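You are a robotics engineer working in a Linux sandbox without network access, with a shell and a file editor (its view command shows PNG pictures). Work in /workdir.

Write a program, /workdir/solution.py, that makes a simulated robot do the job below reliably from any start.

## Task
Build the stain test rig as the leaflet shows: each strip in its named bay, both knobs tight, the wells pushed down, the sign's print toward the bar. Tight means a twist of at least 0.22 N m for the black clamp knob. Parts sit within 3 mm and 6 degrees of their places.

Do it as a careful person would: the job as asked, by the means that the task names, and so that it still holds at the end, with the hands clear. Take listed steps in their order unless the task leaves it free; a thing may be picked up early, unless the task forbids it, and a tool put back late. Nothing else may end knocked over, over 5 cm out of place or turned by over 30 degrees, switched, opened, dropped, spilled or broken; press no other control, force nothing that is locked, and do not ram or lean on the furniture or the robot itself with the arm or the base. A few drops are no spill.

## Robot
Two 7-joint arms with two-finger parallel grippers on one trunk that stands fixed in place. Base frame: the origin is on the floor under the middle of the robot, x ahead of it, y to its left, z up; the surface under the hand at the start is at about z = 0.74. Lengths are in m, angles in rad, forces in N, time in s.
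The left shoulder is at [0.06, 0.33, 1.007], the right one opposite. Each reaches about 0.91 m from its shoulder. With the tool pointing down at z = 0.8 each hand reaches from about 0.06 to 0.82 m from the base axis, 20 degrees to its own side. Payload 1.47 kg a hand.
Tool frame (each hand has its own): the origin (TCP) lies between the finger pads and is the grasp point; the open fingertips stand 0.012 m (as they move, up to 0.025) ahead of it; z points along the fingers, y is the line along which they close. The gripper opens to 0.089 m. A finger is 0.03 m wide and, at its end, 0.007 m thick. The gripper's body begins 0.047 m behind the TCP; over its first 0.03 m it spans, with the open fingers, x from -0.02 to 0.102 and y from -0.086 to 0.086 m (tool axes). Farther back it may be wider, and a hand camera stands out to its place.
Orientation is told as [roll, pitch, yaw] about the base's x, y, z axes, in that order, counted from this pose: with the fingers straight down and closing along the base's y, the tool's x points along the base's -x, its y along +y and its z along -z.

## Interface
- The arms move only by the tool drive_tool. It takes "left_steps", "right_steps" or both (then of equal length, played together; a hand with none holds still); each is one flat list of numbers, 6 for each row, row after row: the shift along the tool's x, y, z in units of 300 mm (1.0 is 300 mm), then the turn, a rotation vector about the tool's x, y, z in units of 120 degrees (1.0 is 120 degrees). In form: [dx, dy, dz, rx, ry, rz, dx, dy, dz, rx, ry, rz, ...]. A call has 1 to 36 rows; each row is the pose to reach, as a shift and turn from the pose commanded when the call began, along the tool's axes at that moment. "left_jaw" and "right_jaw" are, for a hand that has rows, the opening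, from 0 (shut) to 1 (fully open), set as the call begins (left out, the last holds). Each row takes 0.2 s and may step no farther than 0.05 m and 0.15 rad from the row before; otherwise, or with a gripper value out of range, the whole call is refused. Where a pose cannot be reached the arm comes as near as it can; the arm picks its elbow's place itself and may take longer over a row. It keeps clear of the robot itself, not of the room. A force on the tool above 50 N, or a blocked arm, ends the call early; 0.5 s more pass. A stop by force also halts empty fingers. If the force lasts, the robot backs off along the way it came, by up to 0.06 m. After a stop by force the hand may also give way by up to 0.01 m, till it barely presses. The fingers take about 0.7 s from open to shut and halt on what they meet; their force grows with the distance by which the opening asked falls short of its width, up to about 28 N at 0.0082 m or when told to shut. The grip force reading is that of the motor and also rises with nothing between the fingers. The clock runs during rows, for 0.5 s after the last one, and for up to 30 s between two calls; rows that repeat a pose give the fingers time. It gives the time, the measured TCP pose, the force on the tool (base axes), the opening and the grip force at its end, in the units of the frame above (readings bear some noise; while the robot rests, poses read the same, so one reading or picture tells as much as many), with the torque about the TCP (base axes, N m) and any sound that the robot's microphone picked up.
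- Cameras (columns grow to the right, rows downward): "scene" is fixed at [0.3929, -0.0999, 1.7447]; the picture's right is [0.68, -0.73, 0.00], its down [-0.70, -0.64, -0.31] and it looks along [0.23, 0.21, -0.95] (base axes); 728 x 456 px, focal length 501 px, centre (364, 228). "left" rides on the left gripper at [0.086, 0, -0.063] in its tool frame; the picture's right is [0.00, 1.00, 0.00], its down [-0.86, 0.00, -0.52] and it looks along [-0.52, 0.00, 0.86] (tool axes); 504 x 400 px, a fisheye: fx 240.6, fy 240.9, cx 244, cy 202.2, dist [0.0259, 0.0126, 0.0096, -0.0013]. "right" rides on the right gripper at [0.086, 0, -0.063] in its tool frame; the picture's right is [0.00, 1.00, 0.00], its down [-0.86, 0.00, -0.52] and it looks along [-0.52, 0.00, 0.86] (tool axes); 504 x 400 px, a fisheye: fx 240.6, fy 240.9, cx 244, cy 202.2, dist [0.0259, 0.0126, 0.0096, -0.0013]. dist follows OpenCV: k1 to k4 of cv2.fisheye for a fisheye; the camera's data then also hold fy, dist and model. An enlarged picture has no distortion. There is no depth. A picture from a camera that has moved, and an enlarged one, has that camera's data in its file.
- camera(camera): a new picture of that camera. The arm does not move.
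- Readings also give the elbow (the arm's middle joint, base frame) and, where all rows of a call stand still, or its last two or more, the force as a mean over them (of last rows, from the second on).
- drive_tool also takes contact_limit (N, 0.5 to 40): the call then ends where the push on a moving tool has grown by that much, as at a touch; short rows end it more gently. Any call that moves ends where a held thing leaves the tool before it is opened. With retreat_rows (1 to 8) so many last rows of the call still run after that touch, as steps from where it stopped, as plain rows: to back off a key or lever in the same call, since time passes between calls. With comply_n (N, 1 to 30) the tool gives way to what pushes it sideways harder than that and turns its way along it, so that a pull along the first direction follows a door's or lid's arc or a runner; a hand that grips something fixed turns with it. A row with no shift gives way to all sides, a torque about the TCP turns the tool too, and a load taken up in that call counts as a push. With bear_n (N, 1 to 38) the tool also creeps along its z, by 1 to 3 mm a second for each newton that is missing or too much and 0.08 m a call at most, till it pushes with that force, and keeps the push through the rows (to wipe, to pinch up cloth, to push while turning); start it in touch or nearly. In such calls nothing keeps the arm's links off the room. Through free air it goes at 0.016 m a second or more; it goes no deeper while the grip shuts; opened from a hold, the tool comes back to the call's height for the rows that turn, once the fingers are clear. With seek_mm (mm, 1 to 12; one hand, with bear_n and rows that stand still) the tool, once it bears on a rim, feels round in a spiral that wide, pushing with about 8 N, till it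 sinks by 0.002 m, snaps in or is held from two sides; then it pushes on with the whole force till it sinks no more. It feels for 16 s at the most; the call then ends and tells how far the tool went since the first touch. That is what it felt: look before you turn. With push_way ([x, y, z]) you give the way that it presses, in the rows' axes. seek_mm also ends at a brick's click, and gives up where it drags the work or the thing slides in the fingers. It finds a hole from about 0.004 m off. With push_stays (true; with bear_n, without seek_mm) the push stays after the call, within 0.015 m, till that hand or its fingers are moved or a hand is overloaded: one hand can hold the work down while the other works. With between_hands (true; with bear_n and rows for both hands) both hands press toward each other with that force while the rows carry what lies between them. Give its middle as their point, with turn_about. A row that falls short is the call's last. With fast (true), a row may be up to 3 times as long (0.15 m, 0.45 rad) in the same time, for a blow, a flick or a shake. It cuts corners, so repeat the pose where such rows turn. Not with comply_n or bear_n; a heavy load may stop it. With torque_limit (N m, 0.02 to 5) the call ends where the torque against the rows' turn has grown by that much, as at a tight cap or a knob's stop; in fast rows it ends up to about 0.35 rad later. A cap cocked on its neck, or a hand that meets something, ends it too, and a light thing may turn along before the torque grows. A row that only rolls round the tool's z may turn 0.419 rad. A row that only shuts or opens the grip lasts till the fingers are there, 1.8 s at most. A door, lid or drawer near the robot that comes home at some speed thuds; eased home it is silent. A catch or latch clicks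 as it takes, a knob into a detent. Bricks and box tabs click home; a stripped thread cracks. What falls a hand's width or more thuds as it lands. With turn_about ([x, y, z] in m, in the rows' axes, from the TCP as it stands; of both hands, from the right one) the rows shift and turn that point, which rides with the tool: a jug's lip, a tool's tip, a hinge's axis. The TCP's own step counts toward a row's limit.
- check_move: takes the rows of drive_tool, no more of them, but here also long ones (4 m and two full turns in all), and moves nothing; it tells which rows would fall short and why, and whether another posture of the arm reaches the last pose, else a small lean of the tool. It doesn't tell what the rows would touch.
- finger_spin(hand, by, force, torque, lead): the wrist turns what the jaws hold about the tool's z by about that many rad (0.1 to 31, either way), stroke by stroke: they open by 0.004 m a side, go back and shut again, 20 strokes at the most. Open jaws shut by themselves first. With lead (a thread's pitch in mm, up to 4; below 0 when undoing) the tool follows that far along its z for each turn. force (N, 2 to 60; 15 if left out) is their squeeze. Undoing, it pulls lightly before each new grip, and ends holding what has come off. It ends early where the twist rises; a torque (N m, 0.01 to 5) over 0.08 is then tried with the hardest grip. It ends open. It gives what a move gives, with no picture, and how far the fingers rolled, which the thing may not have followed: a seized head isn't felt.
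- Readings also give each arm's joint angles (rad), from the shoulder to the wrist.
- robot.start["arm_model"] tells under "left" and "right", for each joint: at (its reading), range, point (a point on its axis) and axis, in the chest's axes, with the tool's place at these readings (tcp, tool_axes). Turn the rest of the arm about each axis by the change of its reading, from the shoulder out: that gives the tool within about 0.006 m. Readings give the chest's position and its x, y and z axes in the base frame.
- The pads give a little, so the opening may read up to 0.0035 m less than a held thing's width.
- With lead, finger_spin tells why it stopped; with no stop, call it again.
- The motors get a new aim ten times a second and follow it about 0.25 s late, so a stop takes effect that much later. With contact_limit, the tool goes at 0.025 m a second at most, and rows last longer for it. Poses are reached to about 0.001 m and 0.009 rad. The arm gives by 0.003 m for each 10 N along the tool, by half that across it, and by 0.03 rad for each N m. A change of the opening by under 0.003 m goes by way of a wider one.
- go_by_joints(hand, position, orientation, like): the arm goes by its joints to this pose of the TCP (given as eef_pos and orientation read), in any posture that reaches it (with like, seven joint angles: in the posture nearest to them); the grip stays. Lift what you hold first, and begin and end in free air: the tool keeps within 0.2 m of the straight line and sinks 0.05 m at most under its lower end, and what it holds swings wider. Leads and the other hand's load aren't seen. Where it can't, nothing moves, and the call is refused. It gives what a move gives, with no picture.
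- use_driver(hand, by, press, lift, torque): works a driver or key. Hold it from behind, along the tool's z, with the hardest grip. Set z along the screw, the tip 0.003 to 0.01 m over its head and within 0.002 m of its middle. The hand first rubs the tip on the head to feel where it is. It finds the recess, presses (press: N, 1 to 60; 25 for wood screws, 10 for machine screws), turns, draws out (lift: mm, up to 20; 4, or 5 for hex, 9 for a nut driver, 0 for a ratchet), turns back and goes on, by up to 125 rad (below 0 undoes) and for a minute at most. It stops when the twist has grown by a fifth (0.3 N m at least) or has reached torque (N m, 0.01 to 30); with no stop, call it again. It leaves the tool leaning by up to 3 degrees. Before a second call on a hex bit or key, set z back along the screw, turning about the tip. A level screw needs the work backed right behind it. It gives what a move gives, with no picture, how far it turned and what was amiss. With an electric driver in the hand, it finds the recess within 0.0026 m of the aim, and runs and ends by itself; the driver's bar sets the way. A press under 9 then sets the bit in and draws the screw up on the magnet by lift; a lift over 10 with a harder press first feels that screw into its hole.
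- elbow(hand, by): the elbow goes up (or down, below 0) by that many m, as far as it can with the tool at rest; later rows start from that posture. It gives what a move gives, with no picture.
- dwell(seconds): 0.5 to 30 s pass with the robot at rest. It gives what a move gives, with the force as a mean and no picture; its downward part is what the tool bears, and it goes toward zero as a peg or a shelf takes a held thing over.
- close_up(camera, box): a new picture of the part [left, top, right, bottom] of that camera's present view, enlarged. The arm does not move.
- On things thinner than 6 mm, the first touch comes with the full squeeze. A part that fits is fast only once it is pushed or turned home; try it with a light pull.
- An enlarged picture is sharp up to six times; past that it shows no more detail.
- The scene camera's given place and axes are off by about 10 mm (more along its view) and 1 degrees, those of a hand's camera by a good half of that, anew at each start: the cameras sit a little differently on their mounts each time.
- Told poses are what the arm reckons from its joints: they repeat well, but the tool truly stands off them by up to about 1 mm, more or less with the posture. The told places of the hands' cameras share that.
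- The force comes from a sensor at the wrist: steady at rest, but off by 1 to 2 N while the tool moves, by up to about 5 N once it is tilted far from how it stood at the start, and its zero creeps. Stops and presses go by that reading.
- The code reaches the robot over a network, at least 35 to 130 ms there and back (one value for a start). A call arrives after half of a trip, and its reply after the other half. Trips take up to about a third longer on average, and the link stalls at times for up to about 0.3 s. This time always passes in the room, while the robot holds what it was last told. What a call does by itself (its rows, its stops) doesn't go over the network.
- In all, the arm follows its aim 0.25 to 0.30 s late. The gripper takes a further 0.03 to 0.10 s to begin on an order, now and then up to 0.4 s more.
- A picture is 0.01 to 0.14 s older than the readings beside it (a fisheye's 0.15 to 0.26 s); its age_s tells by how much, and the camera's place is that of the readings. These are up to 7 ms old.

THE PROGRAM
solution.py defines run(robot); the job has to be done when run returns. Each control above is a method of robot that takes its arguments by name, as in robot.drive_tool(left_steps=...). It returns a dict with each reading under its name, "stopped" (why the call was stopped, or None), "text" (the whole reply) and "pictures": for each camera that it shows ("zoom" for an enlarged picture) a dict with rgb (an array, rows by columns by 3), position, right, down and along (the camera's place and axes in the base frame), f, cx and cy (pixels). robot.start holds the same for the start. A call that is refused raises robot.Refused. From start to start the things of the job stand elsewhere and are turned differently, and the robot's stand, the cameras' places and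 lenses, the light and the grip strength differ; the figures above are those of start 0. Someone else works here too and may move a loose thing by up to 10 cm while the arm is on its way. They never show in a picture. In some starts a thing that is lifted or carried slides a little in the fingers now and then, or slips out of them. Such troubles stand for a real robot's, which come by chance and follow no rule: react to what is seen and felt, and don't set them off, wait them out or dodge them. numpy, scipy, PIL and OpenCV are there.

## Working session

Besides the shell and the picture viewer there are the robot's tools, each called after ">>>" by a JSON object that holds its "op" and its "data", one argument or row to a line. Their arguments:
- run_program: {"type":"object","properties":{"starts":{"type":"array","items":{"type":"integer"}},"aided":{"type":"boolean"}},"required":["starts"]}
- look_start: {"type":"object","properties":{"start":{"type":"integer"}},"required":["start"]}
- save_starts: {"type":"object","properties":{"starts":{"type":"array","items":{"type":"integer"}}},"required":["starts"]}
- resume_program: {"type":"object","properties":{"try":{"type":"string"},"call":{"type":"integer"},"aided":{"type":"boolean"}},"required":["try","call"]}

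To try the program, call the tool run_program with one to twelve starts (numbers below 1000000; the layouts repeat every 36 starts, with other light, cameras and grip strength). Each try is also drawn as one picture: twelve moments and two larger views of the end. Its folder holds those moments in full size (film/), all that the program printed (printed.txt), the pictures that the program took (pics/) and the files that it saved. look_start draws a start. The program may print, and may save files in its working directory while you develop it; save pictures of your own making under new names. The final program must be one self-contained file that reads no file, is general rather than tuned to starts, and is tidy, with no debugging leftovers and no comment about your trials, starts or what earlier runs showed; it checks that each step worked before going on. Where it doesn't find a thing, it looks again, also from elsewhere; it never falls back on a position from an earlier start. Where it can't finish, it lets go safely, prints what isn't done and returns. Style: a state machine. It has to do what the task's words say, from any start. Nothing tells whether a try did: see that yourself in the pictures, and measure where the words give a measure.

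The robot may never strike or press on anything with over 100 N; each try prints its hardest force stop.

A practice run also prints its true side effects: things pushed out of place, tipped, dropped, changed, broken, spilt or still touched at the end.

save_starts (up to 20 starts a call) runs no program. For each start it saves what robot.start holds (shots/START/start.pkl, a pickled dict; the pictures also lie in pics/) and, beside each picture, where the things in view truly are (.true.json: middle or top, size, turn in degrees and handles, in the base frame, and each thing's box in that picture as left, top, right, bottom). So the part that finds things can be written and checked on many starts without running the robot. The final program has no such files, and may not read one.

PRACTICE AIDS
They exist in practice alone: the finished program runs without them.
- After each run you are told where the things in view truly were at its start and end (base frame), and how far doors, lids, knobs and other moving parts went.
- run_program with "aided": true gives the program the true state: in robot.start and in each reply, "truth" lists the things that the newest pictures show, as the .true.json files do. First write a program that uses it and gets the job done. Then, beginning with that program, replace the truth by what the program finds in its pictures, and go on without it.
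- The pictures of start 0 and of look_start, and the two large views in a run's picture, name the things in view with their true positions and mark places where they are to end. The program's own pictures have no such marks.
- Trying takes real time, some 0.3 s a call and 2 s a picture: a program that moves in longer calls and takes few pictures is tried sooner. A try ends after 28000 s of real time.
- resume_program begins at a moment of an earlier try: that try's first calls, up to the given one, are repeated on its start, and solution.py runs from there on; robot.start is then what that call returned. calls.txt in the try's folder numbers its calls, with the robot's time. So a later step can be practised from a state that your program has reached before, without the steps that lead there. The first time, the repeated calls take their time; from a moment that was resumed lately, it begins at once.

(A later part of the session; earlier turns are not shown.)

```bash
cd /workdir && ls -la . src dev runs && cat src/a_geom.py src/b_view.py
```

```text
.:
total 84
drwxr-xr-x  9 agent agent  4096 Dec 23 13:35 .
drwxr-xr-x 22 root  root   4096 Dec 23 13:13 ..
drwxr-xr-x  2 agent agent  4096 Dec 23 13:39 dev
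-rwxr-xr-x  1 agent agent    51 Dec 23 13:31 last.sh
drwxr-xr-x  2 agent agent  4096 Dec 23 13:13 pics
drwxr-xr-x 10 agent agent  4096 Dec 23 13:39 runs
drwxr-xr-x 38 agent agent  4096 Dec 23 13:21 shots
-rw-r--r--  1 agent agent 37136 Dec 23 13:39 solution.py
drwxr-xr-x  2 agent agent  4096 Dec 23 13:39 src
drwxr-xr-x  3 agent agent  4096 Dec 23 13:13 start0
drwxr-xr-x  2 agent agent  4096 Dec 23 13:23 view

dev:
total 80
drwxr-xr-x 2 agent agent 4096 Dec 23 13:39 .
drwxr-xr-x 9 agent agent 4096 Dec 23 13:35 ..
-rw-r--r-- 1 agent agent 5227 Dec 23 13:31 arm0.py
-rw-r--r-- 1 agent agent 1092 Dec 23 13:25 kin0.py
-rw-r--r-- 1 agent agent 4709 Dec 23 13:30 m1.pkl
-rw-r--r-- 1 agent agent 2633 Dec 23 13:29 m1.py
-rw-r--r-- 1 agent agent  918 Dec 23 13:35 m2.py
-rw-r--r-- 1 agent agent  924 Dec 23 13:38 m3.py
-rw-r--r-- 1 agent agent 4840 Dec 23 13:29 meas.py
-rw-r--r-- 1 agent agent  806 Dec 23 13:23 mont.py
-rw-r--r-- 1 agent agent  929 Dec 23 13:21 tab.py
-rw-r--r-- 1 agent agent 1949 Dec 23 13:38 util.py
-rw-r--r-- 1 agent agent 1409 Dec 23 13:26 x1.py
-rw-r--r-- 1 agent agent 1633 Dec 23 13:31 x2.py
-rw-r--r-- 1 agent agent 2130 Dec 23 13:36 x3.py
-rw-r--r-- 1 agent agent 2027 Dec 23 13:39 x4.py
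-rw-r--r-- 1 agent agent 3657 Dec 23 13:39 xlib.py

runs:
total 40
drwxr-xr-x 10 agent agent 4096 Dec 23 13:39 .
drwxr-xr-x  9 agent agent 4096 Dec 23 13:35 ..
drwxr-xr-x  4 agent agent 4096 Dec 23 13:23 003_start1
drwxr-xr-x  4 agent agent 4096 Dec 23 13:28 004_start2
drwxr-xr-x  4 agent agent 4096 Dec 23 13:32 005_start2
drwxr-xr-x  4 agent agent 4096 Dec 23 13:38 006_start0
drwxr-xr-x  4 agent agent 4096 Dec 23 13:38 006_start1
drwxr-xr-x  4 agent agent 4096 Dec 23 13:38 006_start15
drwxr-xr-x  4 agent agent 4096 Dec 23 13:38 006_start3
drwxr-xr-x  4 agent agent 4096 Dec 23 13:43 007_start2

src:
total 48
drwxr-xr-x 2 agent agent  4096 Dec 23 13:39 .
drwxr-xr-x 9 agent agent  4096 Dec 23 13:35 ..
-rw-r--r-- 1 agent agent  1614 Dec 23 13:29 a_geom.py
-rw-r--r-- 1 agent agent  3222 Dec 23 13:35 b_view.py
-rw-r--r-- 1 agent agent  3547 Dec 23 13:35 c_shape.py
-rw-r--r-- 1 agent agent  2347 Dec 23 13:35 d_kit.py
-rw-r--r-- 1 agent agent  7432 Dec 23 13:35 e_fit.py
-rw-r--r-- 1 agent agent 13289 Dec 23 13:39 g_arm.py
import itertools
from dataclasses import dataclass, field

import cv2
import numpy as np
from scipy import ndimage
from scipy.optimize import least_squares
from scipy.spatial import ConvexHull
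from scipy.spatial.transform import Rotation

# ------------------------------------------------------------------ geometry
# A pose is a 4 x 4 matrix. Lengths are in m, angles in rad.

MM = 1e-3
DEG = np.pi / 180
X, Y, Z = np.eye(3)
TOOL_DOWN = np.diag([-1.0, 1.0, -1.0])


def unit(v):
    v = np.asarray(v, float)
    return v / np.maximum(np.linalg.norm(v, axis=-1, keepdims=True), 1e-12)


def wrap(angle, period=2 * np.pi):
    return (angle + period / 2) % period - period / 2


def rot(vector):
    return cv2.Rodrigues(np.asarray(vector, float))[0]


def rotvec(matrix):
    return Rotation.from_matrix(matrix[:3, :3]).as_rotvec()


def pose(place=(0, 0, 0), axes=None):
    out = np.eye(4)
    out[:3, 3] = place
    if axes is not None:
        out[:3, :3] = axes
    return out


def shift(x=0.0, y=0.0, z=0.0):
    return pose((x, y, z))


def turn(vector):
    return pose(axes=rot(vector))


def level(x, y, z, yaw=0.0):
    return pose((x, y, z), rot(Z * yaw))


def twist(six):
    return pose(six[:3], rot(six[3:]))


def inv(t):
    return pose(-t[:3, :3].T @ t[:3, 3], t[:3, :3].T)


def apply(t, points):
    return np.asarray(points, float) @ t[:3, :3].T + t[:3, 3]


def yaw_of(t):
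    return np.arctan2(t[1, 0], t[0, 0])


def tilt_of(t):
    return np.arccos(np.clip(t[2, 2], -1, 1))


def apart(a, b):
    """Level distance between two poses."""
    return np.linalg.norm(a[:2, 3] - b[:2, 3])


# ------------------------------------------------------------------ pictures

@dataclass
class Mount:
    """How a camera truly sits, counted from its told pose."""
    fix: np.ndarray = field(default_factory=pose)


class View:
    """A picture with its lens, its camera's pose and the solids of the hand in front of it."""

    def __init__(self, picture, mount=None, hand=()):
        self.rgb = np.ascontiguousarray(picture["rgb"])
        self.size = np.array(self.rgb.shape[1::-1])
        self.focal = np.array([picture["f"], picture.get("fy", picture["f"])])
        self.centre = np.array([picture["cx"], picture["cy"]]) - 0.5
        self.dist = picture["dist"] if picture.get("model") == "fisheye" else None
        u, _, vt = np.linalg.svd(np.column_stack([picture[k] for k in ("right", "down", "along")]))
        self.told = pose(picture["position"], u @ vt)
        self.mount = mount or Mount()
        self.hand = list(hand)

    @property
    def pose(self):
        return self.told @ self.mount.fix

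    @property
    def eye(self):
        return self.pose[:3, 3]

    def lens(self, q):
        """Pixels of points given in the camera's frame."""
        if self.dist is None:
            return q[..., :2] / np.maximum(q[..., 2:], 1e-4) * self.focal + self.centre
        r = np.maximum(np.hypot(q[..., 0], q[..., 1]), 1e-9)
        a = np.minimum(np.arctan2(r, q[..., 2]), 1.6)
        k, s = self.dist, a * a
        bent = a * (1 + s * (k[0] + s * (k[1] + s * (k[2] + s * k[3]))))
        return q[..., :2] * (bent / r)[..., None] * self.focal + self.centre

    def project(self, points):
        return self.lens(apply(inv(self.pose), points))

    def holds(self, pixels, border=2):
        inside = (pixels > border).all(-1) & (pixels < self.size - 1 - border).all(-1)
        if self.dist is not None:
            inside &= np.linalg.norm(pixels - self.centre, axis=-1) < 1.12 * self.focal[0] - border
        return inside

    def shows(self, points, solids=()):
        return self.holds(self.project(points)) & ~hidden(self.eye, points, self.hand + list(solids))

    def colours(self, pixels):
        """Colours at a two-dimensional array of pixels."""
        at = np.clip(pixels, -10, 10000).astype(np.float32)
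        return cv2.remap(self.rgb.astype(np.float32), at[..., 0], at[..., 1], cv2.INTER_LINEAR,
                         borderMode=cv2.BORDER_REPLICATE)

    def colours_at(self, points):
        """Colours of those of the points that the picture shows."""
        points = points[self.shows(points)]
        return self.colours(self.project(points)[None])[0] if len(points) else np.zeros((0, 3))


def hidden(eye, points, solids):
    """Which points lie behind or in one of the convex solids, each given by its planes."""
    out = np.zeros(points.shape[:-1], bool)
    for planes in solids:
        near = planes[:, :3] @ eye + planes[:, 3] + 0.2 * MM
        far = points @ planes[:, :3].T + planes[:, 3] + 0.2 * MM
        cross = near / np.where(near == far, 1e-12, near - far)
        enter = np.where(near > far, cross, 0).max(-1)
        leave = np.where(near < far, cross, 1).min(-1)
        out |= np.maximum(enter, 0) < np.minimum(leave, 1)
    return out
```

```bash
cd /workdir && cat src/c_shape.py src/d_kit.py src/e_fit.py
```

```text
# ------------------------------------------------------------------ shapes

# A tone is the way in which the colour changes from a body to what lies behind it.
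ANY = (0.0, 0.0, 0.0)
DARK = (0.58, 0.58, 0.58)
RED = (-0.7, 0.6, 0.4)
YELLOW = (-0.35, -0.35, 0.87)


class Shape:
    """Edges to look for in pictures, and convex solids that hide what is behind them.

    An edge is five vectors: its two ends, the normals of its two faces, and its tone.
    """

    def __init__(self, edges=(), solids=(), creases=True):
        self.edges = np.array(edges, float).reshape(-1, 5, 3)
        self.solids = list(solids)
        self.creases = np.broadcast_to(creases, len(self.edges))

    def __add__(self, other):
        return Shape(np.concatenate([self.edges, other.edges]), self.solids + other.solids,
                     np.concatenate([self.creases, other.creases]))

    def at(self, t):
        edges = self.edges.copy()
        edges[:, :2] = apply(t, edges[:, :2])
        edges[:, 2:4] = edges[:, 2:4] @ t[:3, :3].T
        return Shape(edges, [planes @ inv(t) for planes in self.solids], self.creases)

    def blank(self):
        return Shape(solids=self.solids)

    def outline(self, eye, count):
        """About `count` edge points that face the eye, with directions, outward ways and tones."""
        facing = np.einsum("nfk,nk->nf", self.edges[:, 2:4], unit(eye - self.edges[:, 0]))
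        sharp = (self.edges[:, 2] * self.edges[:, 3]).sum(1) < 0.8
        rim = (facing[:, 0] > 0) != (facing[:, 1] > 0)
        keep = rim | (self.creases & sharp & (facing.min(1) > 0.08))
        edges, rim = self.edges[keep], rim[keep]
        way = edges[:, 1] - edges[:, 0]
        ends = np.r_[0, np.cumsum(np.linalg.norm(way, axis=1))]
        along = np.interp((np.arange(count) + 0.5) / count * ends[-1], ends, np.arange(len(ends)))
        i = along.astype(int)
        return (edges[i, 0] + way[i] * (along - i)[:, None], unit(way[i]),
                unit(edges[i, 2] + edges[i, 3]), edges[i, 4] * rim[i, None])


def solid(vertices, tone=ANY, creases=True):
    vertices = np.asarray(vertices, float)
    hull = ConvexHull(vertices)
    normals = hull.equations[:, :3]
    edges = [(*vertices[np.delete(corners, k)], normals[i], normals[j], tone)
             for i, (corners, others) in enumerate(zip(hull.simplices, hull.neighbors))
             for k, j in enumerate(others) if j > i and normals[i] @ normals[j] < 0.99999]
    return Shape(edges, [np.unique(hull.equations.round(7), axis=0)], creases)


def corners(size, middle=(0, 0, 0)):
    return np.array(list(itertools.product((-0.5, 0.5), repeat=3))) * size + middle


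def ring(radius, z=0.0, count=40):
    a = np.arange(count) * 2 * np.pi / count
    return np.column_stack([radius * np.cos(a), radius * np.sin(a), np.full(count, z)])


def lathe(profile, tone=ANY, count=40):
    return solid(np.vstack([ring(r, z, count) for r, z in profile]), tone)


def bore(radius, z):
    """The mouth of a round hole in a face at height z, which looks away from z = 0."""
    a = ring(radius, z)
    return Shape([(p, q, Z * np.sign(z), -unit((p + q) * (1, 1, 0)), ANY)
                  for p, q in zip(a, np.roll(a, 1, 0))])


def together(shapes):
    return sum(shapes, Shape())


def lattice(size, middle=(0, 0, 0), step=5 * MM):
    """Points on the faces of a box."""
    axes = [np.linspace(-0.5, 0.5, int(np.ceil(s / step)) + 1) for s in size]
    grid = np.stack(np.meshgrid(*axes), -1).reshape(-1, 3)
    return grid[np.abs(grid).max(1) > 0.499] * size + middle


# ------------------------------------------------------------------ the kit
# Each part's frame is at its middle. The rig's is in the middle of its plate's top face, with
# x along the row of bays and y from the labels to the sign's slot.

TABLE_Z = 0.74
PLATE = np.array([330, 160, 15]) * MM
STRIP = np.array([50, 90, 25]) * MM
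BAR = np.array([320, 46, 10]) * MM
KNOB = np.array([36, 36, 22]) * MM
WELL = np.array([30, 30, 36]) * MM
SIGN = np.array([80, 3, 60]) * MM
STAND = np.array([100, 50, 24]) * MM
BOARD = np.array([420, 3, 280]) * MM
BOARD_LEAN = 20 * DEG
REST_HEIGHT = 12 * MM
ROW_Y, SLOT_Y, SLOT_DEPTH = -5 * MM, 68 * MM, 11 * MM
BAY_X = {"plastic": -76 * MM, "pine": 0.0, "composite": 76 * MM}
STUD_X, STUD_TOP = (-140 * MM, 140 * MM), 51 * MM
THREAD_PITCH = 1.25 * MM


def rig_shape():
    def fence(inner, start, end):
        section = ((0, 0), (5, 0), (5, 5.6), (2.5, 5.6), (0, 3.5))
        return np.array([(a, inner + u, z) for a in (start, end) for u, z in section]) * MM

    fences = [fence(46, -25, 25) * (1, s, 1) for s in (-1, 1)]
    fences += [fence(26, 29, 45)[:, [1, 0, 2]] * (r, s, 1) for r in (-1, 1) for s in (-1, 1)]
    bay = together(solid(f, DARK, creases=False) for f in fences)
    slot = solid(corners((91 * MM, 16 * MM, SLOT_DEPTH), (0, SLOT_Y, SLOT_DEPTH / 2)), DARK, False)
    stud = (lathe(np.array([(9, 0), (9, 25)]) * MM, count=20)
            + lathe(np.array([(3.95, 25), (3.95, 49.2), (3, 51)]) * MM, count=20))
    return (slot + together(bay.at(shift(x, ROW_Y)) for x in BAY_X.values())
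            + together(stud.at(shift(x, ROW_Y)) for x in STUD_X))


def bar_shape():
    holes = [(x, 16 * MM) for x in BAY_X.values()] + [(x, 5 * MM) for x in STUD_X]
    return solid(corners(BAR), RED) + together(bore(r, BAR[2] / 2).at(shift(x)) for x, r in holes)


def tube_shape(outer, inner, height, tone):
    return lathe([(outer, -height / 2), (outer, height / 2)], tone) + bore(inner, height / 2)


RIG_SHAPE = rig_shape()
BAR_SHAPE = bar_shape()
STRIP_SHAPE = solid(corners(STRIP))
KNOB_SHAPE = tube_shape(17.6 * MM, 4.2 * MM, KNOB[2], DARK)
WELL_SHAPE = tube_shape(15 * MM, 12 * MM, WELL[2], ANY)
SIGN_SHAPE = solid(corners(SIGN), YELLOW, creases=False)
BOARD_POSE = turn(-X * BOARD_LEAN) @ shift(0, BOARD[1] / 2, BOARD[2] / 2)
BOARD_SHAPE = solid(corners(BOARD), creases=False).at(BOARD_POSE)


# ------------------------------------------------------------------ fitting shapes to pictures

class Trace:
    """How strong an edge the picture shows at each offset across a shape's projected outline."""

    def __init__(self, view, shape, at, reach, solids=(), count=300):
        points, ways, outward, tones = shape.outline(apply(inv(at), view.eye), count)
        seen = view.shows(apply(at, points), shape.at(at).solids + list(solids))
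        self.view, self.points = view, points[seen]
        if not seen.any():
            return
        self.pixels = view.project(apply(at, self.points))
        along = unit(view.project(apply(at, self.points + 1e-4 * ways[seen])) - self.pixels)
        out = view.project(apply(at, self.points + 1e-4 * outward[seen])) - self.pixels
        across = along[:, ::-1] * (1, -1)
        self.across = across * np.where((out * across).sum(1) < 0, -1, 1)[:, None]
        beside = apply(at, self.points) + 1e-4 * view.pose[:3, 0]
        self.scale = np.median(np.linalg.norm(view.project(beside) - self.pixels, axis=1)) / 1e-4
        self.reach = float(np.clip(np.ceil(reach * self.scale), 3, 70))
        self.offsets = np.arange(-self.reach - 2, self.reach + 2.1, 0.5)
        grid = (self.pixels[:, None, None] + self.offsets[:, None, None] * self.across[:, None, None]
                + np.arange(-2, 3)[:, None] * along[:, None, None])
        colours = view.colours(grid.reshape(len(grid), -1, 2)).reshape(*grid.shape[:3], 3).mean(2)
        slope = 2 * ndimage.gaussian_filter1d(colours, 1.8, axis=1, order=1, mode="nearest")
        size = np.linalg.norm(slope, axis=2)
        toned = np.maximum(np.einsum("ndk,nk->nd", slope, tones[seen]), 0)
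        self.strength = np.where(tones[seen].any(1)[:, None], toned, size)

    def moved(self, at):
        """How far the outline's points move across it when the shape stands at that pose."""
        return ((self.view.project(apply(at, self.points)) - self.pixels) * self.across).sum(1)

    def peaks(self):
        s = self.strength
        return (s * (s >= np.roll(s, 1, 1)) * (s > np.roll(s, -1, 1))
                * (np.abs(self.offsets) <= self.reach))

    def match(self):
        """The offset of the best edge near each point, and how far to trust it."""
        peaks = self.peaks()
        best = np.argmax(peaks * np.exp(-(self.offsets / self.reach) ** 2), 1)
        best, rows = np.clip(best, 1, len(self.offsets) - 2), np.arange(len(best))
        before, top, after = (self.strength[rows, best + k] for k in (-1, 0, 1))
        fine = np.clip(0.25 * (before - after) / np.minimum(before - 2 * top + after, -1e-6), -1, 1)
        return self.offsets[best] + fine, np.clip((peaks[rows, best] - 1.5) / 4, 0, 1)

    def votes(self, at, steps, blur):
        """For each small change of pose, how much edge the outline would lie on."""
        rates = np.column_stack([self.moved(at @ twist(d)) for d in 1e-4 * np.eye(6)]) / 1e-4
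        peaks = self.peaks() ** 2
        worth = ndimage.gaussian_filter1d(peaks / (peaks + 25), max(2.0, 2 * blur * self.scale), 1)
        index = np.rint(2 * (steps @ rates.T - self.offsets[0])).astype(int)
        return worth[np.arange(len(worth)), np.clip(index, 0, worth.shape[1] - 1)].sum(1)


@dataclass
class Fit:
    """A fitted pose, the share of the seen outline that lies on edges, and the share seen."""
    pose: np.ndarray
    support: float = 0.0
    seen: float = 0.0


def spread(x, y, z, about_x, about_y, about_z):
    """How far a pose may be off, in mm and degrees along and about its own axes."""
    return np.maximum(np.r_[np.array([x, y, z]) * MM, np.array([about_x, about_y, about_z]) * DEG], 1e-6)


def traces_of(views, shape, at, reach, solids, count):
    traces = [Trace(view, shape, at, reach, solids, count) for view in views]
    return [t for t in traces if len(t.points) >= 8]


def settle(traces, pose_of, start):
    """The parameters, in units of their spread, that lay the traced outlines on their edges."""
    found, trust = (np.concatenate(a) for a in zip(*(t.match() for t in traces)))
    slack = np.concatenate([np.full(len(t.points), max(0.7, t.reach / 5)) for t in traces])

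    def misses(values):
        at = pose_of(values)
        return np.concatenate([t.moved(at) for t in traces]) - found

    values = np.array(start, float)
    base = misses(values)
    rates = np.column_stack([misses(values + d) - base for d in 1e-3 * np.eye(len(values))]) / 1e-3
    for _ in range(10):
        miss = misses(values)
        weights = 0.5 * trust / (1 + (miss / slack) ** 2) ** 2 / slack ** 2
        values -= np.linalg.solve((rates.T * weights) @ rates + np.eye(len(values)),
                                  rates.T @ (weights * miss) + values)
    allowed = np.concatenate([np.full(len(t.points), max(1.0, 0.5 * MM * t.scale)) for t in traces])
    return values, float(np.mean((np.abs(misses(values)) < allowed) & (trust > 0.15)))


def fit(views, shape, guess, doubt, solids=(), count=300):
    """Find the pose near `guess`, within about twice `doubt`, at which the pictures show the shape."""
    extent = np.abs(shape.edges[:, :2]).max((0, 1))
    levers = np.array([max(np.delete(extent, k)) for k in range(3)])
    reach = 2.5 * np.hypot(doubt[:3].max(), (doubt[3:] * levers).max())
    traces = traces_of(views, shape, guess, reach, solids, min(count, 400))
    if not traces:
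        return Fit(guess)
    values, dice = np.zeros(6), np.random.default_rng(0)
    for width in (1.0, 0.4, 0.15):
        tries = values + np.vstack([np.zeros(6), dice.normal(0, width, (1500, 6))])
        votes = sum(t.votes(guess, tries * doubt, reach * width / 14) for t in traces)
        values = tries[np.argmax(votes * (1 - 0.004 * (tries ** 2).sum(1)))]
    for near in (max(reach / 5, 1.2 * MM), 1.2 * MM, 0.7 * MM):
        traces = traces_of(views, shape, guess @ twist(values * doubt), near, solids, count)
        if not traces:
            return Fit(guess)
        values, support = settle(traces, lambda v: guess @ twist(v * doubt), values)
    return Fit(guess @ twist(values * doubt), support, max(len(t.points) for t in traces) / count)


def fit_mount(views, rig):
    """Calibrate the views' camera on the rig, seen with the hand turned several ways."""
    mount, on_table = views[0].mount, spread(10, 10, 0.05, 0.2, 0.2, 2)
    on_hand = spread(6, 6, 6, 0.7, 0.7, 0.7)

    def pose_of(values):
        mount.fix = twist(values[6:] * on_hand)
        return rig @ twist(values[:6] * on_table)

    marks, sightings = corners(PLATE * (0.6, 0.7, 0)), []
    for view in views:
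        rough = fit([view], RIG_SHAPE, rig, spread(6, 6, 5, 0.3, 0.3, 1), count=600)
        found = fit([view], RIG_SHAPE, rough.pose, spread(1.5, 1.5, 3, 0.7, 0.7, 0.7), count=600)
        if found.support > 0.6:
            sightings.append((view, apply(inv(view.pose) @ found.pose, marks)))
    if len(sightings) < 3:
        return Fit(rig)

    def misses(values):
        at = pose_of(values)
        gaps = [(apply(view.pose, seen) - apply(at, marks)).ravel() for view, seen in sightings]
        return np.r_[np.concatenate(gaps) / MM, values]

    values = least_squares(misses, np.zeros(12), loss="soft_l1").x
    for near in (1.5 * MM, 0.8 * MM):
        traces = traces_of(views, RIG_SHAPE, pose_of(values), near, (), 600)
        values, support = settle(traces, pose_of, values)
    return Fit(pose_of(values), support, 1.0)
```

```bash
cd /workdir && cat src/g_arm.py
```

```text
# ------------------------------------------------------------------ the arms

FULL_OPEN = 0.0888
CRUISE_Z = TABLE_Z + 0.095      # whatever travels stays above this, clear of all parts
UPPER_ARM, UPPER_KINK = 0.2977, 0.1773
FOREARM, FOREARM_KINK = 0.3512, 0.2225
WRIST_OUT, WRIST_BACK = 0.076, 0.2468
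STRETCH = 0.643                 # farthest that the wrist is taken from the shoulder
BULGE = 0.15                    # the forearm stands out to the left of the elbow by this much
ROLL_RANGE = 2.8


class Trouble(Exception):
    """A step did not work as it should."""


def tip_depth(opening):
    """How far the fingertips stand ahead of the TCP."""
    return np.interp(opening / MM, (0, 20, 36, 50, 70, 89), (25, 25.3, 24.6, 22.9, 18.8, 12.4)) * MM


def hand_boxes(opening):
    """Fingers, links, body, camera and wrist as (low, high) corners in the tool frame."""
    w, d = opening / 2 / MM, tip_depth(opening) / MM
    finger = [((-15.5, w, d - 17), (15.5, w + 7.5, d)),
              ((-15.5, w, d - 41), (15.5, w + 13, d - 16)),
              ((-17, w, -50), (17, w + 21, d - 39)),
              ((-20, 0, -80), (20, w + 42, -47))]
    other = [((a[0], -b[1], a[2]), (b[0], -a[1], b[2])) for a, b in finger]
    rest = [((-40, -60, -150), (40, 60, -52)),
            ((40, -25, -110), (120, 25, -66)),
            ((70, -22, -66), (105, 22, -46)),
            ((-55, -55, -290), (55, 55, -150))]
    return np.array(finger + other + rest) * MM


def box_corners(boxes):
    return np.vstack([corners(high - low, (high + low) / 2) for low, high in boxes])


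def box_planes(low, high):
    return np.vstack([np.column_stack([np.eye(3), -high]), np.column_stack([-np.eye(3), low])])


def angle_about(a, b, axis):
    return np.arctan2(np.linalg.det([a, b, axis]), a @ b - (a @ axis) * (b @ axis))


def cross(a, b):
    return np.array([a[1] * b[2] - a[2] * b[1], a[2] * b[0] - a[0] * b[2], a[0] * b[1] - a[1] * b[0]])


def between(a, b, share):
    step = inv(a) @ b
    return a @ pose(step[:3, 3] * share, rot(rotvec(step) * share))


class Link:
    """The robot, and its newest readings."""

    def __init__(self, robot):
        self.robot, self.readings = robot, dict(robot.start)

    def call(self, control, **arguments):
        try:
            reply = getattr(self.robot, control)(**arguments)
        except self.robot.Refused as refusal:
            raise Trouble(f"{control} was refused: {refusal}") from None
        self.readings.update(reply)
        return reply


class Arm:
    """One arm with its hand and camera. `aim` is the pose that it was last told to take."""

    def __init__(self, link, side, room):
        self.link, self.side, self.room = link, side, room
        start = link.readings
        model = start["arm_model"][side]
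        chest = pose(start["chest position"], np.transpose(start["chest axes"]))
        u, _, vt = np.linalg.svd(np.transpose(model["tool_axes"]))
        self.model = (np.array(model["at"]), apply(chest, model["point"]),
                      unit(model["axis"]) @ chest[:3, :3].T, chest @ pose(model["tcp"], u @ vt))
        self.limits = np.transpose(model["range"]) + np.array([[0.15], [-0.15]])
        self.limits[:, 6] = -ROLL_RANGE, ROLL_RANGE
        self.shoulder = self.model[1][0]
        self.signs = np.where(np.arange(7) % 2, 1, np.sign(self.model[2][0][2]))
        self.mount = Mount()
        self.finder = View(start["pictures"][side], self.mount)
        self.camera = inv(self.tool) @ self.finder.told
        self.aim = self.tool
        self.load = None

    def read(self, name):
        return np.array(self.link.readings[f"{self.side}_{name}"])

    @property
    def tool(self):
        axes = Rotation.from_euler("xyz", self.read("orientation")).as_matrix() @ TOOL_DOWN
        return pose(self.read("eef_pos"), axes)

    @property
    def opening(self):
        return float(self.read("grip_width"))

    # kinematics

    def frame(self, place, pointing, swivel=0.0):
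        """The shoulder-to-wrist vector, the elbow's hinge, the forearm's axis and the wrist's way out."""
        forearm = unit((place - self.shoulder) * (1, 1, 0))
        for _ in range(5):
            out = unit(forearm - pointing * (forearm @ pointing))
            wrist = place - WRIST_BACK * pointing - WRIST_OUT * out - self.shoulder
            span = np.linalg.norm(wrist)
            hinge = rot(wrist / span * swivel) @ unit(cross(Z, wrist))
            bend = np.arccos(np.clip((FOREARM ** 2 + span ** 2 - UPPER_ARM ** 2) / (2 * FOREARM * span), -1, 1))
            forearm = rot(hinge * (bend + FOREARM_KINK)) @ wrist / span
        return wrist, hinge, forearm, out

    def pose_at(self, place, roll, pointing=-Z):
        """The tool pose at which the last joint stands at about `roll`; at 0 the camera is outermost."""
        place, pointing = np.asarray(place, float), unit(pointing)
        x = rot(pointing * roll) @ self.frame(place, pointing)[3]
        return pose(place, np.column_stack([x, cross(pointing, x), pointing]))

    def roll_of(self, t):
        return angle_about(self.frame(t[:3, 3], t[:3, 2])[3], t[:3, 0], t[:3, 2])

    def forward(self, joints):
        """The tool's pose, and how far to the left the arm stands out."""
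        at, points, axes, tool = self.model
        t, places, ways = np.eye(4), [], []
        for point, axis, change in zip(points, axes, joints - at):
            places.append(apply(t, point))
            ways.append(t[:3, :3] @ axis)
            spin = rot(axis * change)
            t = t @ pose(point - spin @ point, spin)
        elbow, wrist, hinge = places[3], places[4], ways[3]
        left = max(elbow[1] + 0.07, elbow[1] + BULGE * hinge[1],
                   (elbow[1] + wrist[1]) / 2 + BULGE * hinge[1], wrist[1] + 0.12)
        return t @ tool, left

    def posture(self, goal, near=np.zeros(7)):
        """Joint angles for a pose, with the elbow up and clear of the side wall; None if out of reach."""
        for swivel in (0.0, 0.15, 0.3, 0.45, 0.6, 0.8):
            wrist, hinge, forearm, out = self.frame(goal[:3, 3], goal[:3, 2], swivel)
            span = np.linalg.norm(wrist)
            if not 0.19 < span < STRETCH:
                return None
            lift = np.arccos((UPPER_ARM ** 2 + span ** 2 - FOREARM ** 2) / (2 * UPPER_ARM * span))
            upper = rot(-hinge * (lift + UPPER_KINK)) @ wrist / span
            pointing = goal[:3, 2]
            knuckle = cross(out, pointing)
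            options = [self.signs * (angle_about(Y, pivot, Z), angle_about(Z, upper, pivot),
                                     angle_about(pivot, hinge, upper),
                                     angle_about(upper, forearm, hinge) % (2 * np.pi),
                                     angle_about(hinge, knuckle, forearm),
                                     angle_about(forearm, pointing, knuckle),
                                     angle_about(out, goal[:3, 0], pointing))
                       for pivot in np.outer((1, -1), unit(cross(Z, upper)))]
            options = [q for q in options if (q > self.limits[0]).all() and (q < self.limits[1]).all()]
            if not options:
                return None
            joints = min(options, key=lambda q: np.abs(q - near).sum() + np.abs(q).sum())
            if self.forward(joints)[1] < self.room.wall_y - 0.04:
                return joints
        return None

    # moves

    def drive(self, poses, opening=None, **options):
        """Play poses as rows. Returns whether the touch that was asked for has stopped them."""
        steps = [inv(self.aim) @ p for p in poses]
        options[f"{self.side}_steps"] = [
            float(v) for s in steps for v in np.r_[s[:3, 3] / 0.3, rotvec(s) / (120 * DEG)]]
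        if opening is not None:
            options[f"{self.side}_jaw"] = float(np.clip(opening / FULL_OPEN, 0, 1))
        stopped = self.link.call("drive_tool", **options)["stopped"]
        if not stopped:
            self.aim = poses[-1]
            return False
        way = poses[-1][:3, 3] - self.aim[:3, 3]
        if "row's line" in stopped and way @ way > 1e-8:
            self.aim = between(self.aim, poses[-1], (self.tool - self.aim)[:3, 3] @ way / (way @ way))
        else:
            self.aim = self.tool
        if "as was asked" not in stopped:
            raise Trouble(stopped)
        return True

    def line(self, goal, step):
        change = inv(self.aim) @ goal
        count = int(max(np.linalg.norm(change[:3, 3]) / step, np.linalg.norm(rotvec(change)) / 0.1)) + 1
        count = min(count, 34)
        return [between(self.aim, goal, (k + 1) / count) for k in range(count)]

    def glide(self, goal, opening=None, step=0.02):
        self.drive(self.line(goal, step) + [goal], opening)

    def touch(self, goal, force, step=4 * MM):
        """Go straight toward the goal; returns whether a touch of that force ended the move."""
        return self.drive(self.line(goal, step) + [goal], contact_limit=force)

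    def rise(self, height, step=0.02):
        self.glide(shift(z=height) @ self.aim, step=step)

    def jaws(self, opening):
        self.drive([self.aim] * 3, opening)

    def outline(self, t):
        """The corner points of the hand and its load at a pose."""
        points = box_corners(hand_boxes(self.opening))
        if self.load is not None:
            points = np.vstack([points, apply(self.load.pose, corners(self.load.kind.size))])
        return apply(t, points)

    def cruising(self, t):
        return shift(z=max(0.0, CRUISE_Z - self.outline(t)[:, 2].min())) @ t

    def sweeps_clear(self, start, end):
        """Whether going evenly from one set of joint angles to another keeps off everything."""
        path = [self.forward(start + (end - start) * share) for share in np.linspace(0, 1, 17)]
        if max(left for _, left in path) > max(path[0][1] + 0.002, self.room.wall_y - 0.025):
            return False
        places = np.array([t[:3, 3] for t, _ in path])
        if np.linalg.norm(places - np.linspace(places[0], places[-1], len(path)), axis=1).max() > 0.16:
            return False
        if places[:, 2].min() < min(places[0, 2], places[-1, 2]) - 0.035:
            return False
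        if min(self.outline(t)[:, 2].min() for t, _ in path) < CRUISE_Z - 0.01:
            return False
        tall = self.room.tall_points()
        gaps = [self.room.gap(t, self.opening, tall, self.load) for t, _ in path]
        return min(gaps) >= min(0.025, gaps[0] - 0.003, gaps[-1] - 0.003)

    def route(self, start, joints, goal, depth):
        """Poses with joint angles that lead to the goal, or None."""
        end = self.posture(goal, joints)
        if end is None:
            return None
        if self.sweeps_clear(joints, end):
            return [(goal, end)]
        middle = (start[:3, 3] + goal[:3, 3]) / 2
        inward = unit((self.shoulder - middle) * (1, 1, 0))
        detours = ((0, 0.02, 0), (0.1, 0.04, 0), (0.2, 0.06, 0), (0, 0.04, 0.12), (0.12, 0.08, 0.15))
        for back, up, aside in detours[:5 * depth]:
            via = self.cruising(self.pose_at(middle + back * inward + up * Z - aside * Y,
                                             (joints[6] + end[6]) / 2 * self.signs[6],
                                             start[:3, 2] + goal[:3, 2]))
            first = self.route(start, joints, via, depth - 1)
            second = first and self.route(via, first[-1][1], goal, depth - 1)
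            if second:
                return first + second
        return None

    def travel(self, goal):
        """Go up, across above the parts and down to the goal."""
        above = self.cruising(self.aim)
        if above[2, 3] > self.aim[2, 3] + MM:
            self.glide(above)
        above = self.cruising(goal)
        routes = (self.route(self.aim, self.read("joint angles"), above, depth) for depth in (1, 2))
        legs = next(filter(None, routes), None)
        if legs is None:
            raise Trouble(f"the {self.side} arm has no clear way to {np.round(goal[:3, 3], 2)}")
        for t, joints in legs:
            angles = Rotation.from_matrix(t[:3, :3] @ TOOL_DOWN).as_euler("xyz")
            stopped = self.link.call("go_by_joints", hand=self.side, position=t[:3, 3].tolist(),
                                     orientation=angles.tolist(), like=joints.tolist())["stopped"]
            self.aim = self.tool if stopped else t
            if stopped:
                raise Trouble(stopped)
        self.glide(goal)

    # pictures

    def look(self, points=None):
        """A picture from this hand, enlarged on the points if there are any."""
        tool = self.tool
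        hand = [box_planes(low - MM, high + MM) @ inv(tool) for low, high in hand_boxes(self.opening)[:9]]
        if points is None:
            return View(self.link.call("camera", camera=self.side)["pictures"][self.side], self.mount, hand)
        self.finder.told = tool @ self.camera
        pixels = self.finder.project(points)
        low = np.clip(pixels.min(0) - 10, 0, self.finder.size - 60)
        high = np.clip(pixels.max(0) + 10, low + 60, self.finder.size)
        reply = self.link.call("close_up", camera=self.side, box=[int(v) for v in np.r_[low, high]])
        return View(reply["pictures"]["zoom"], self.mount, hand)
```

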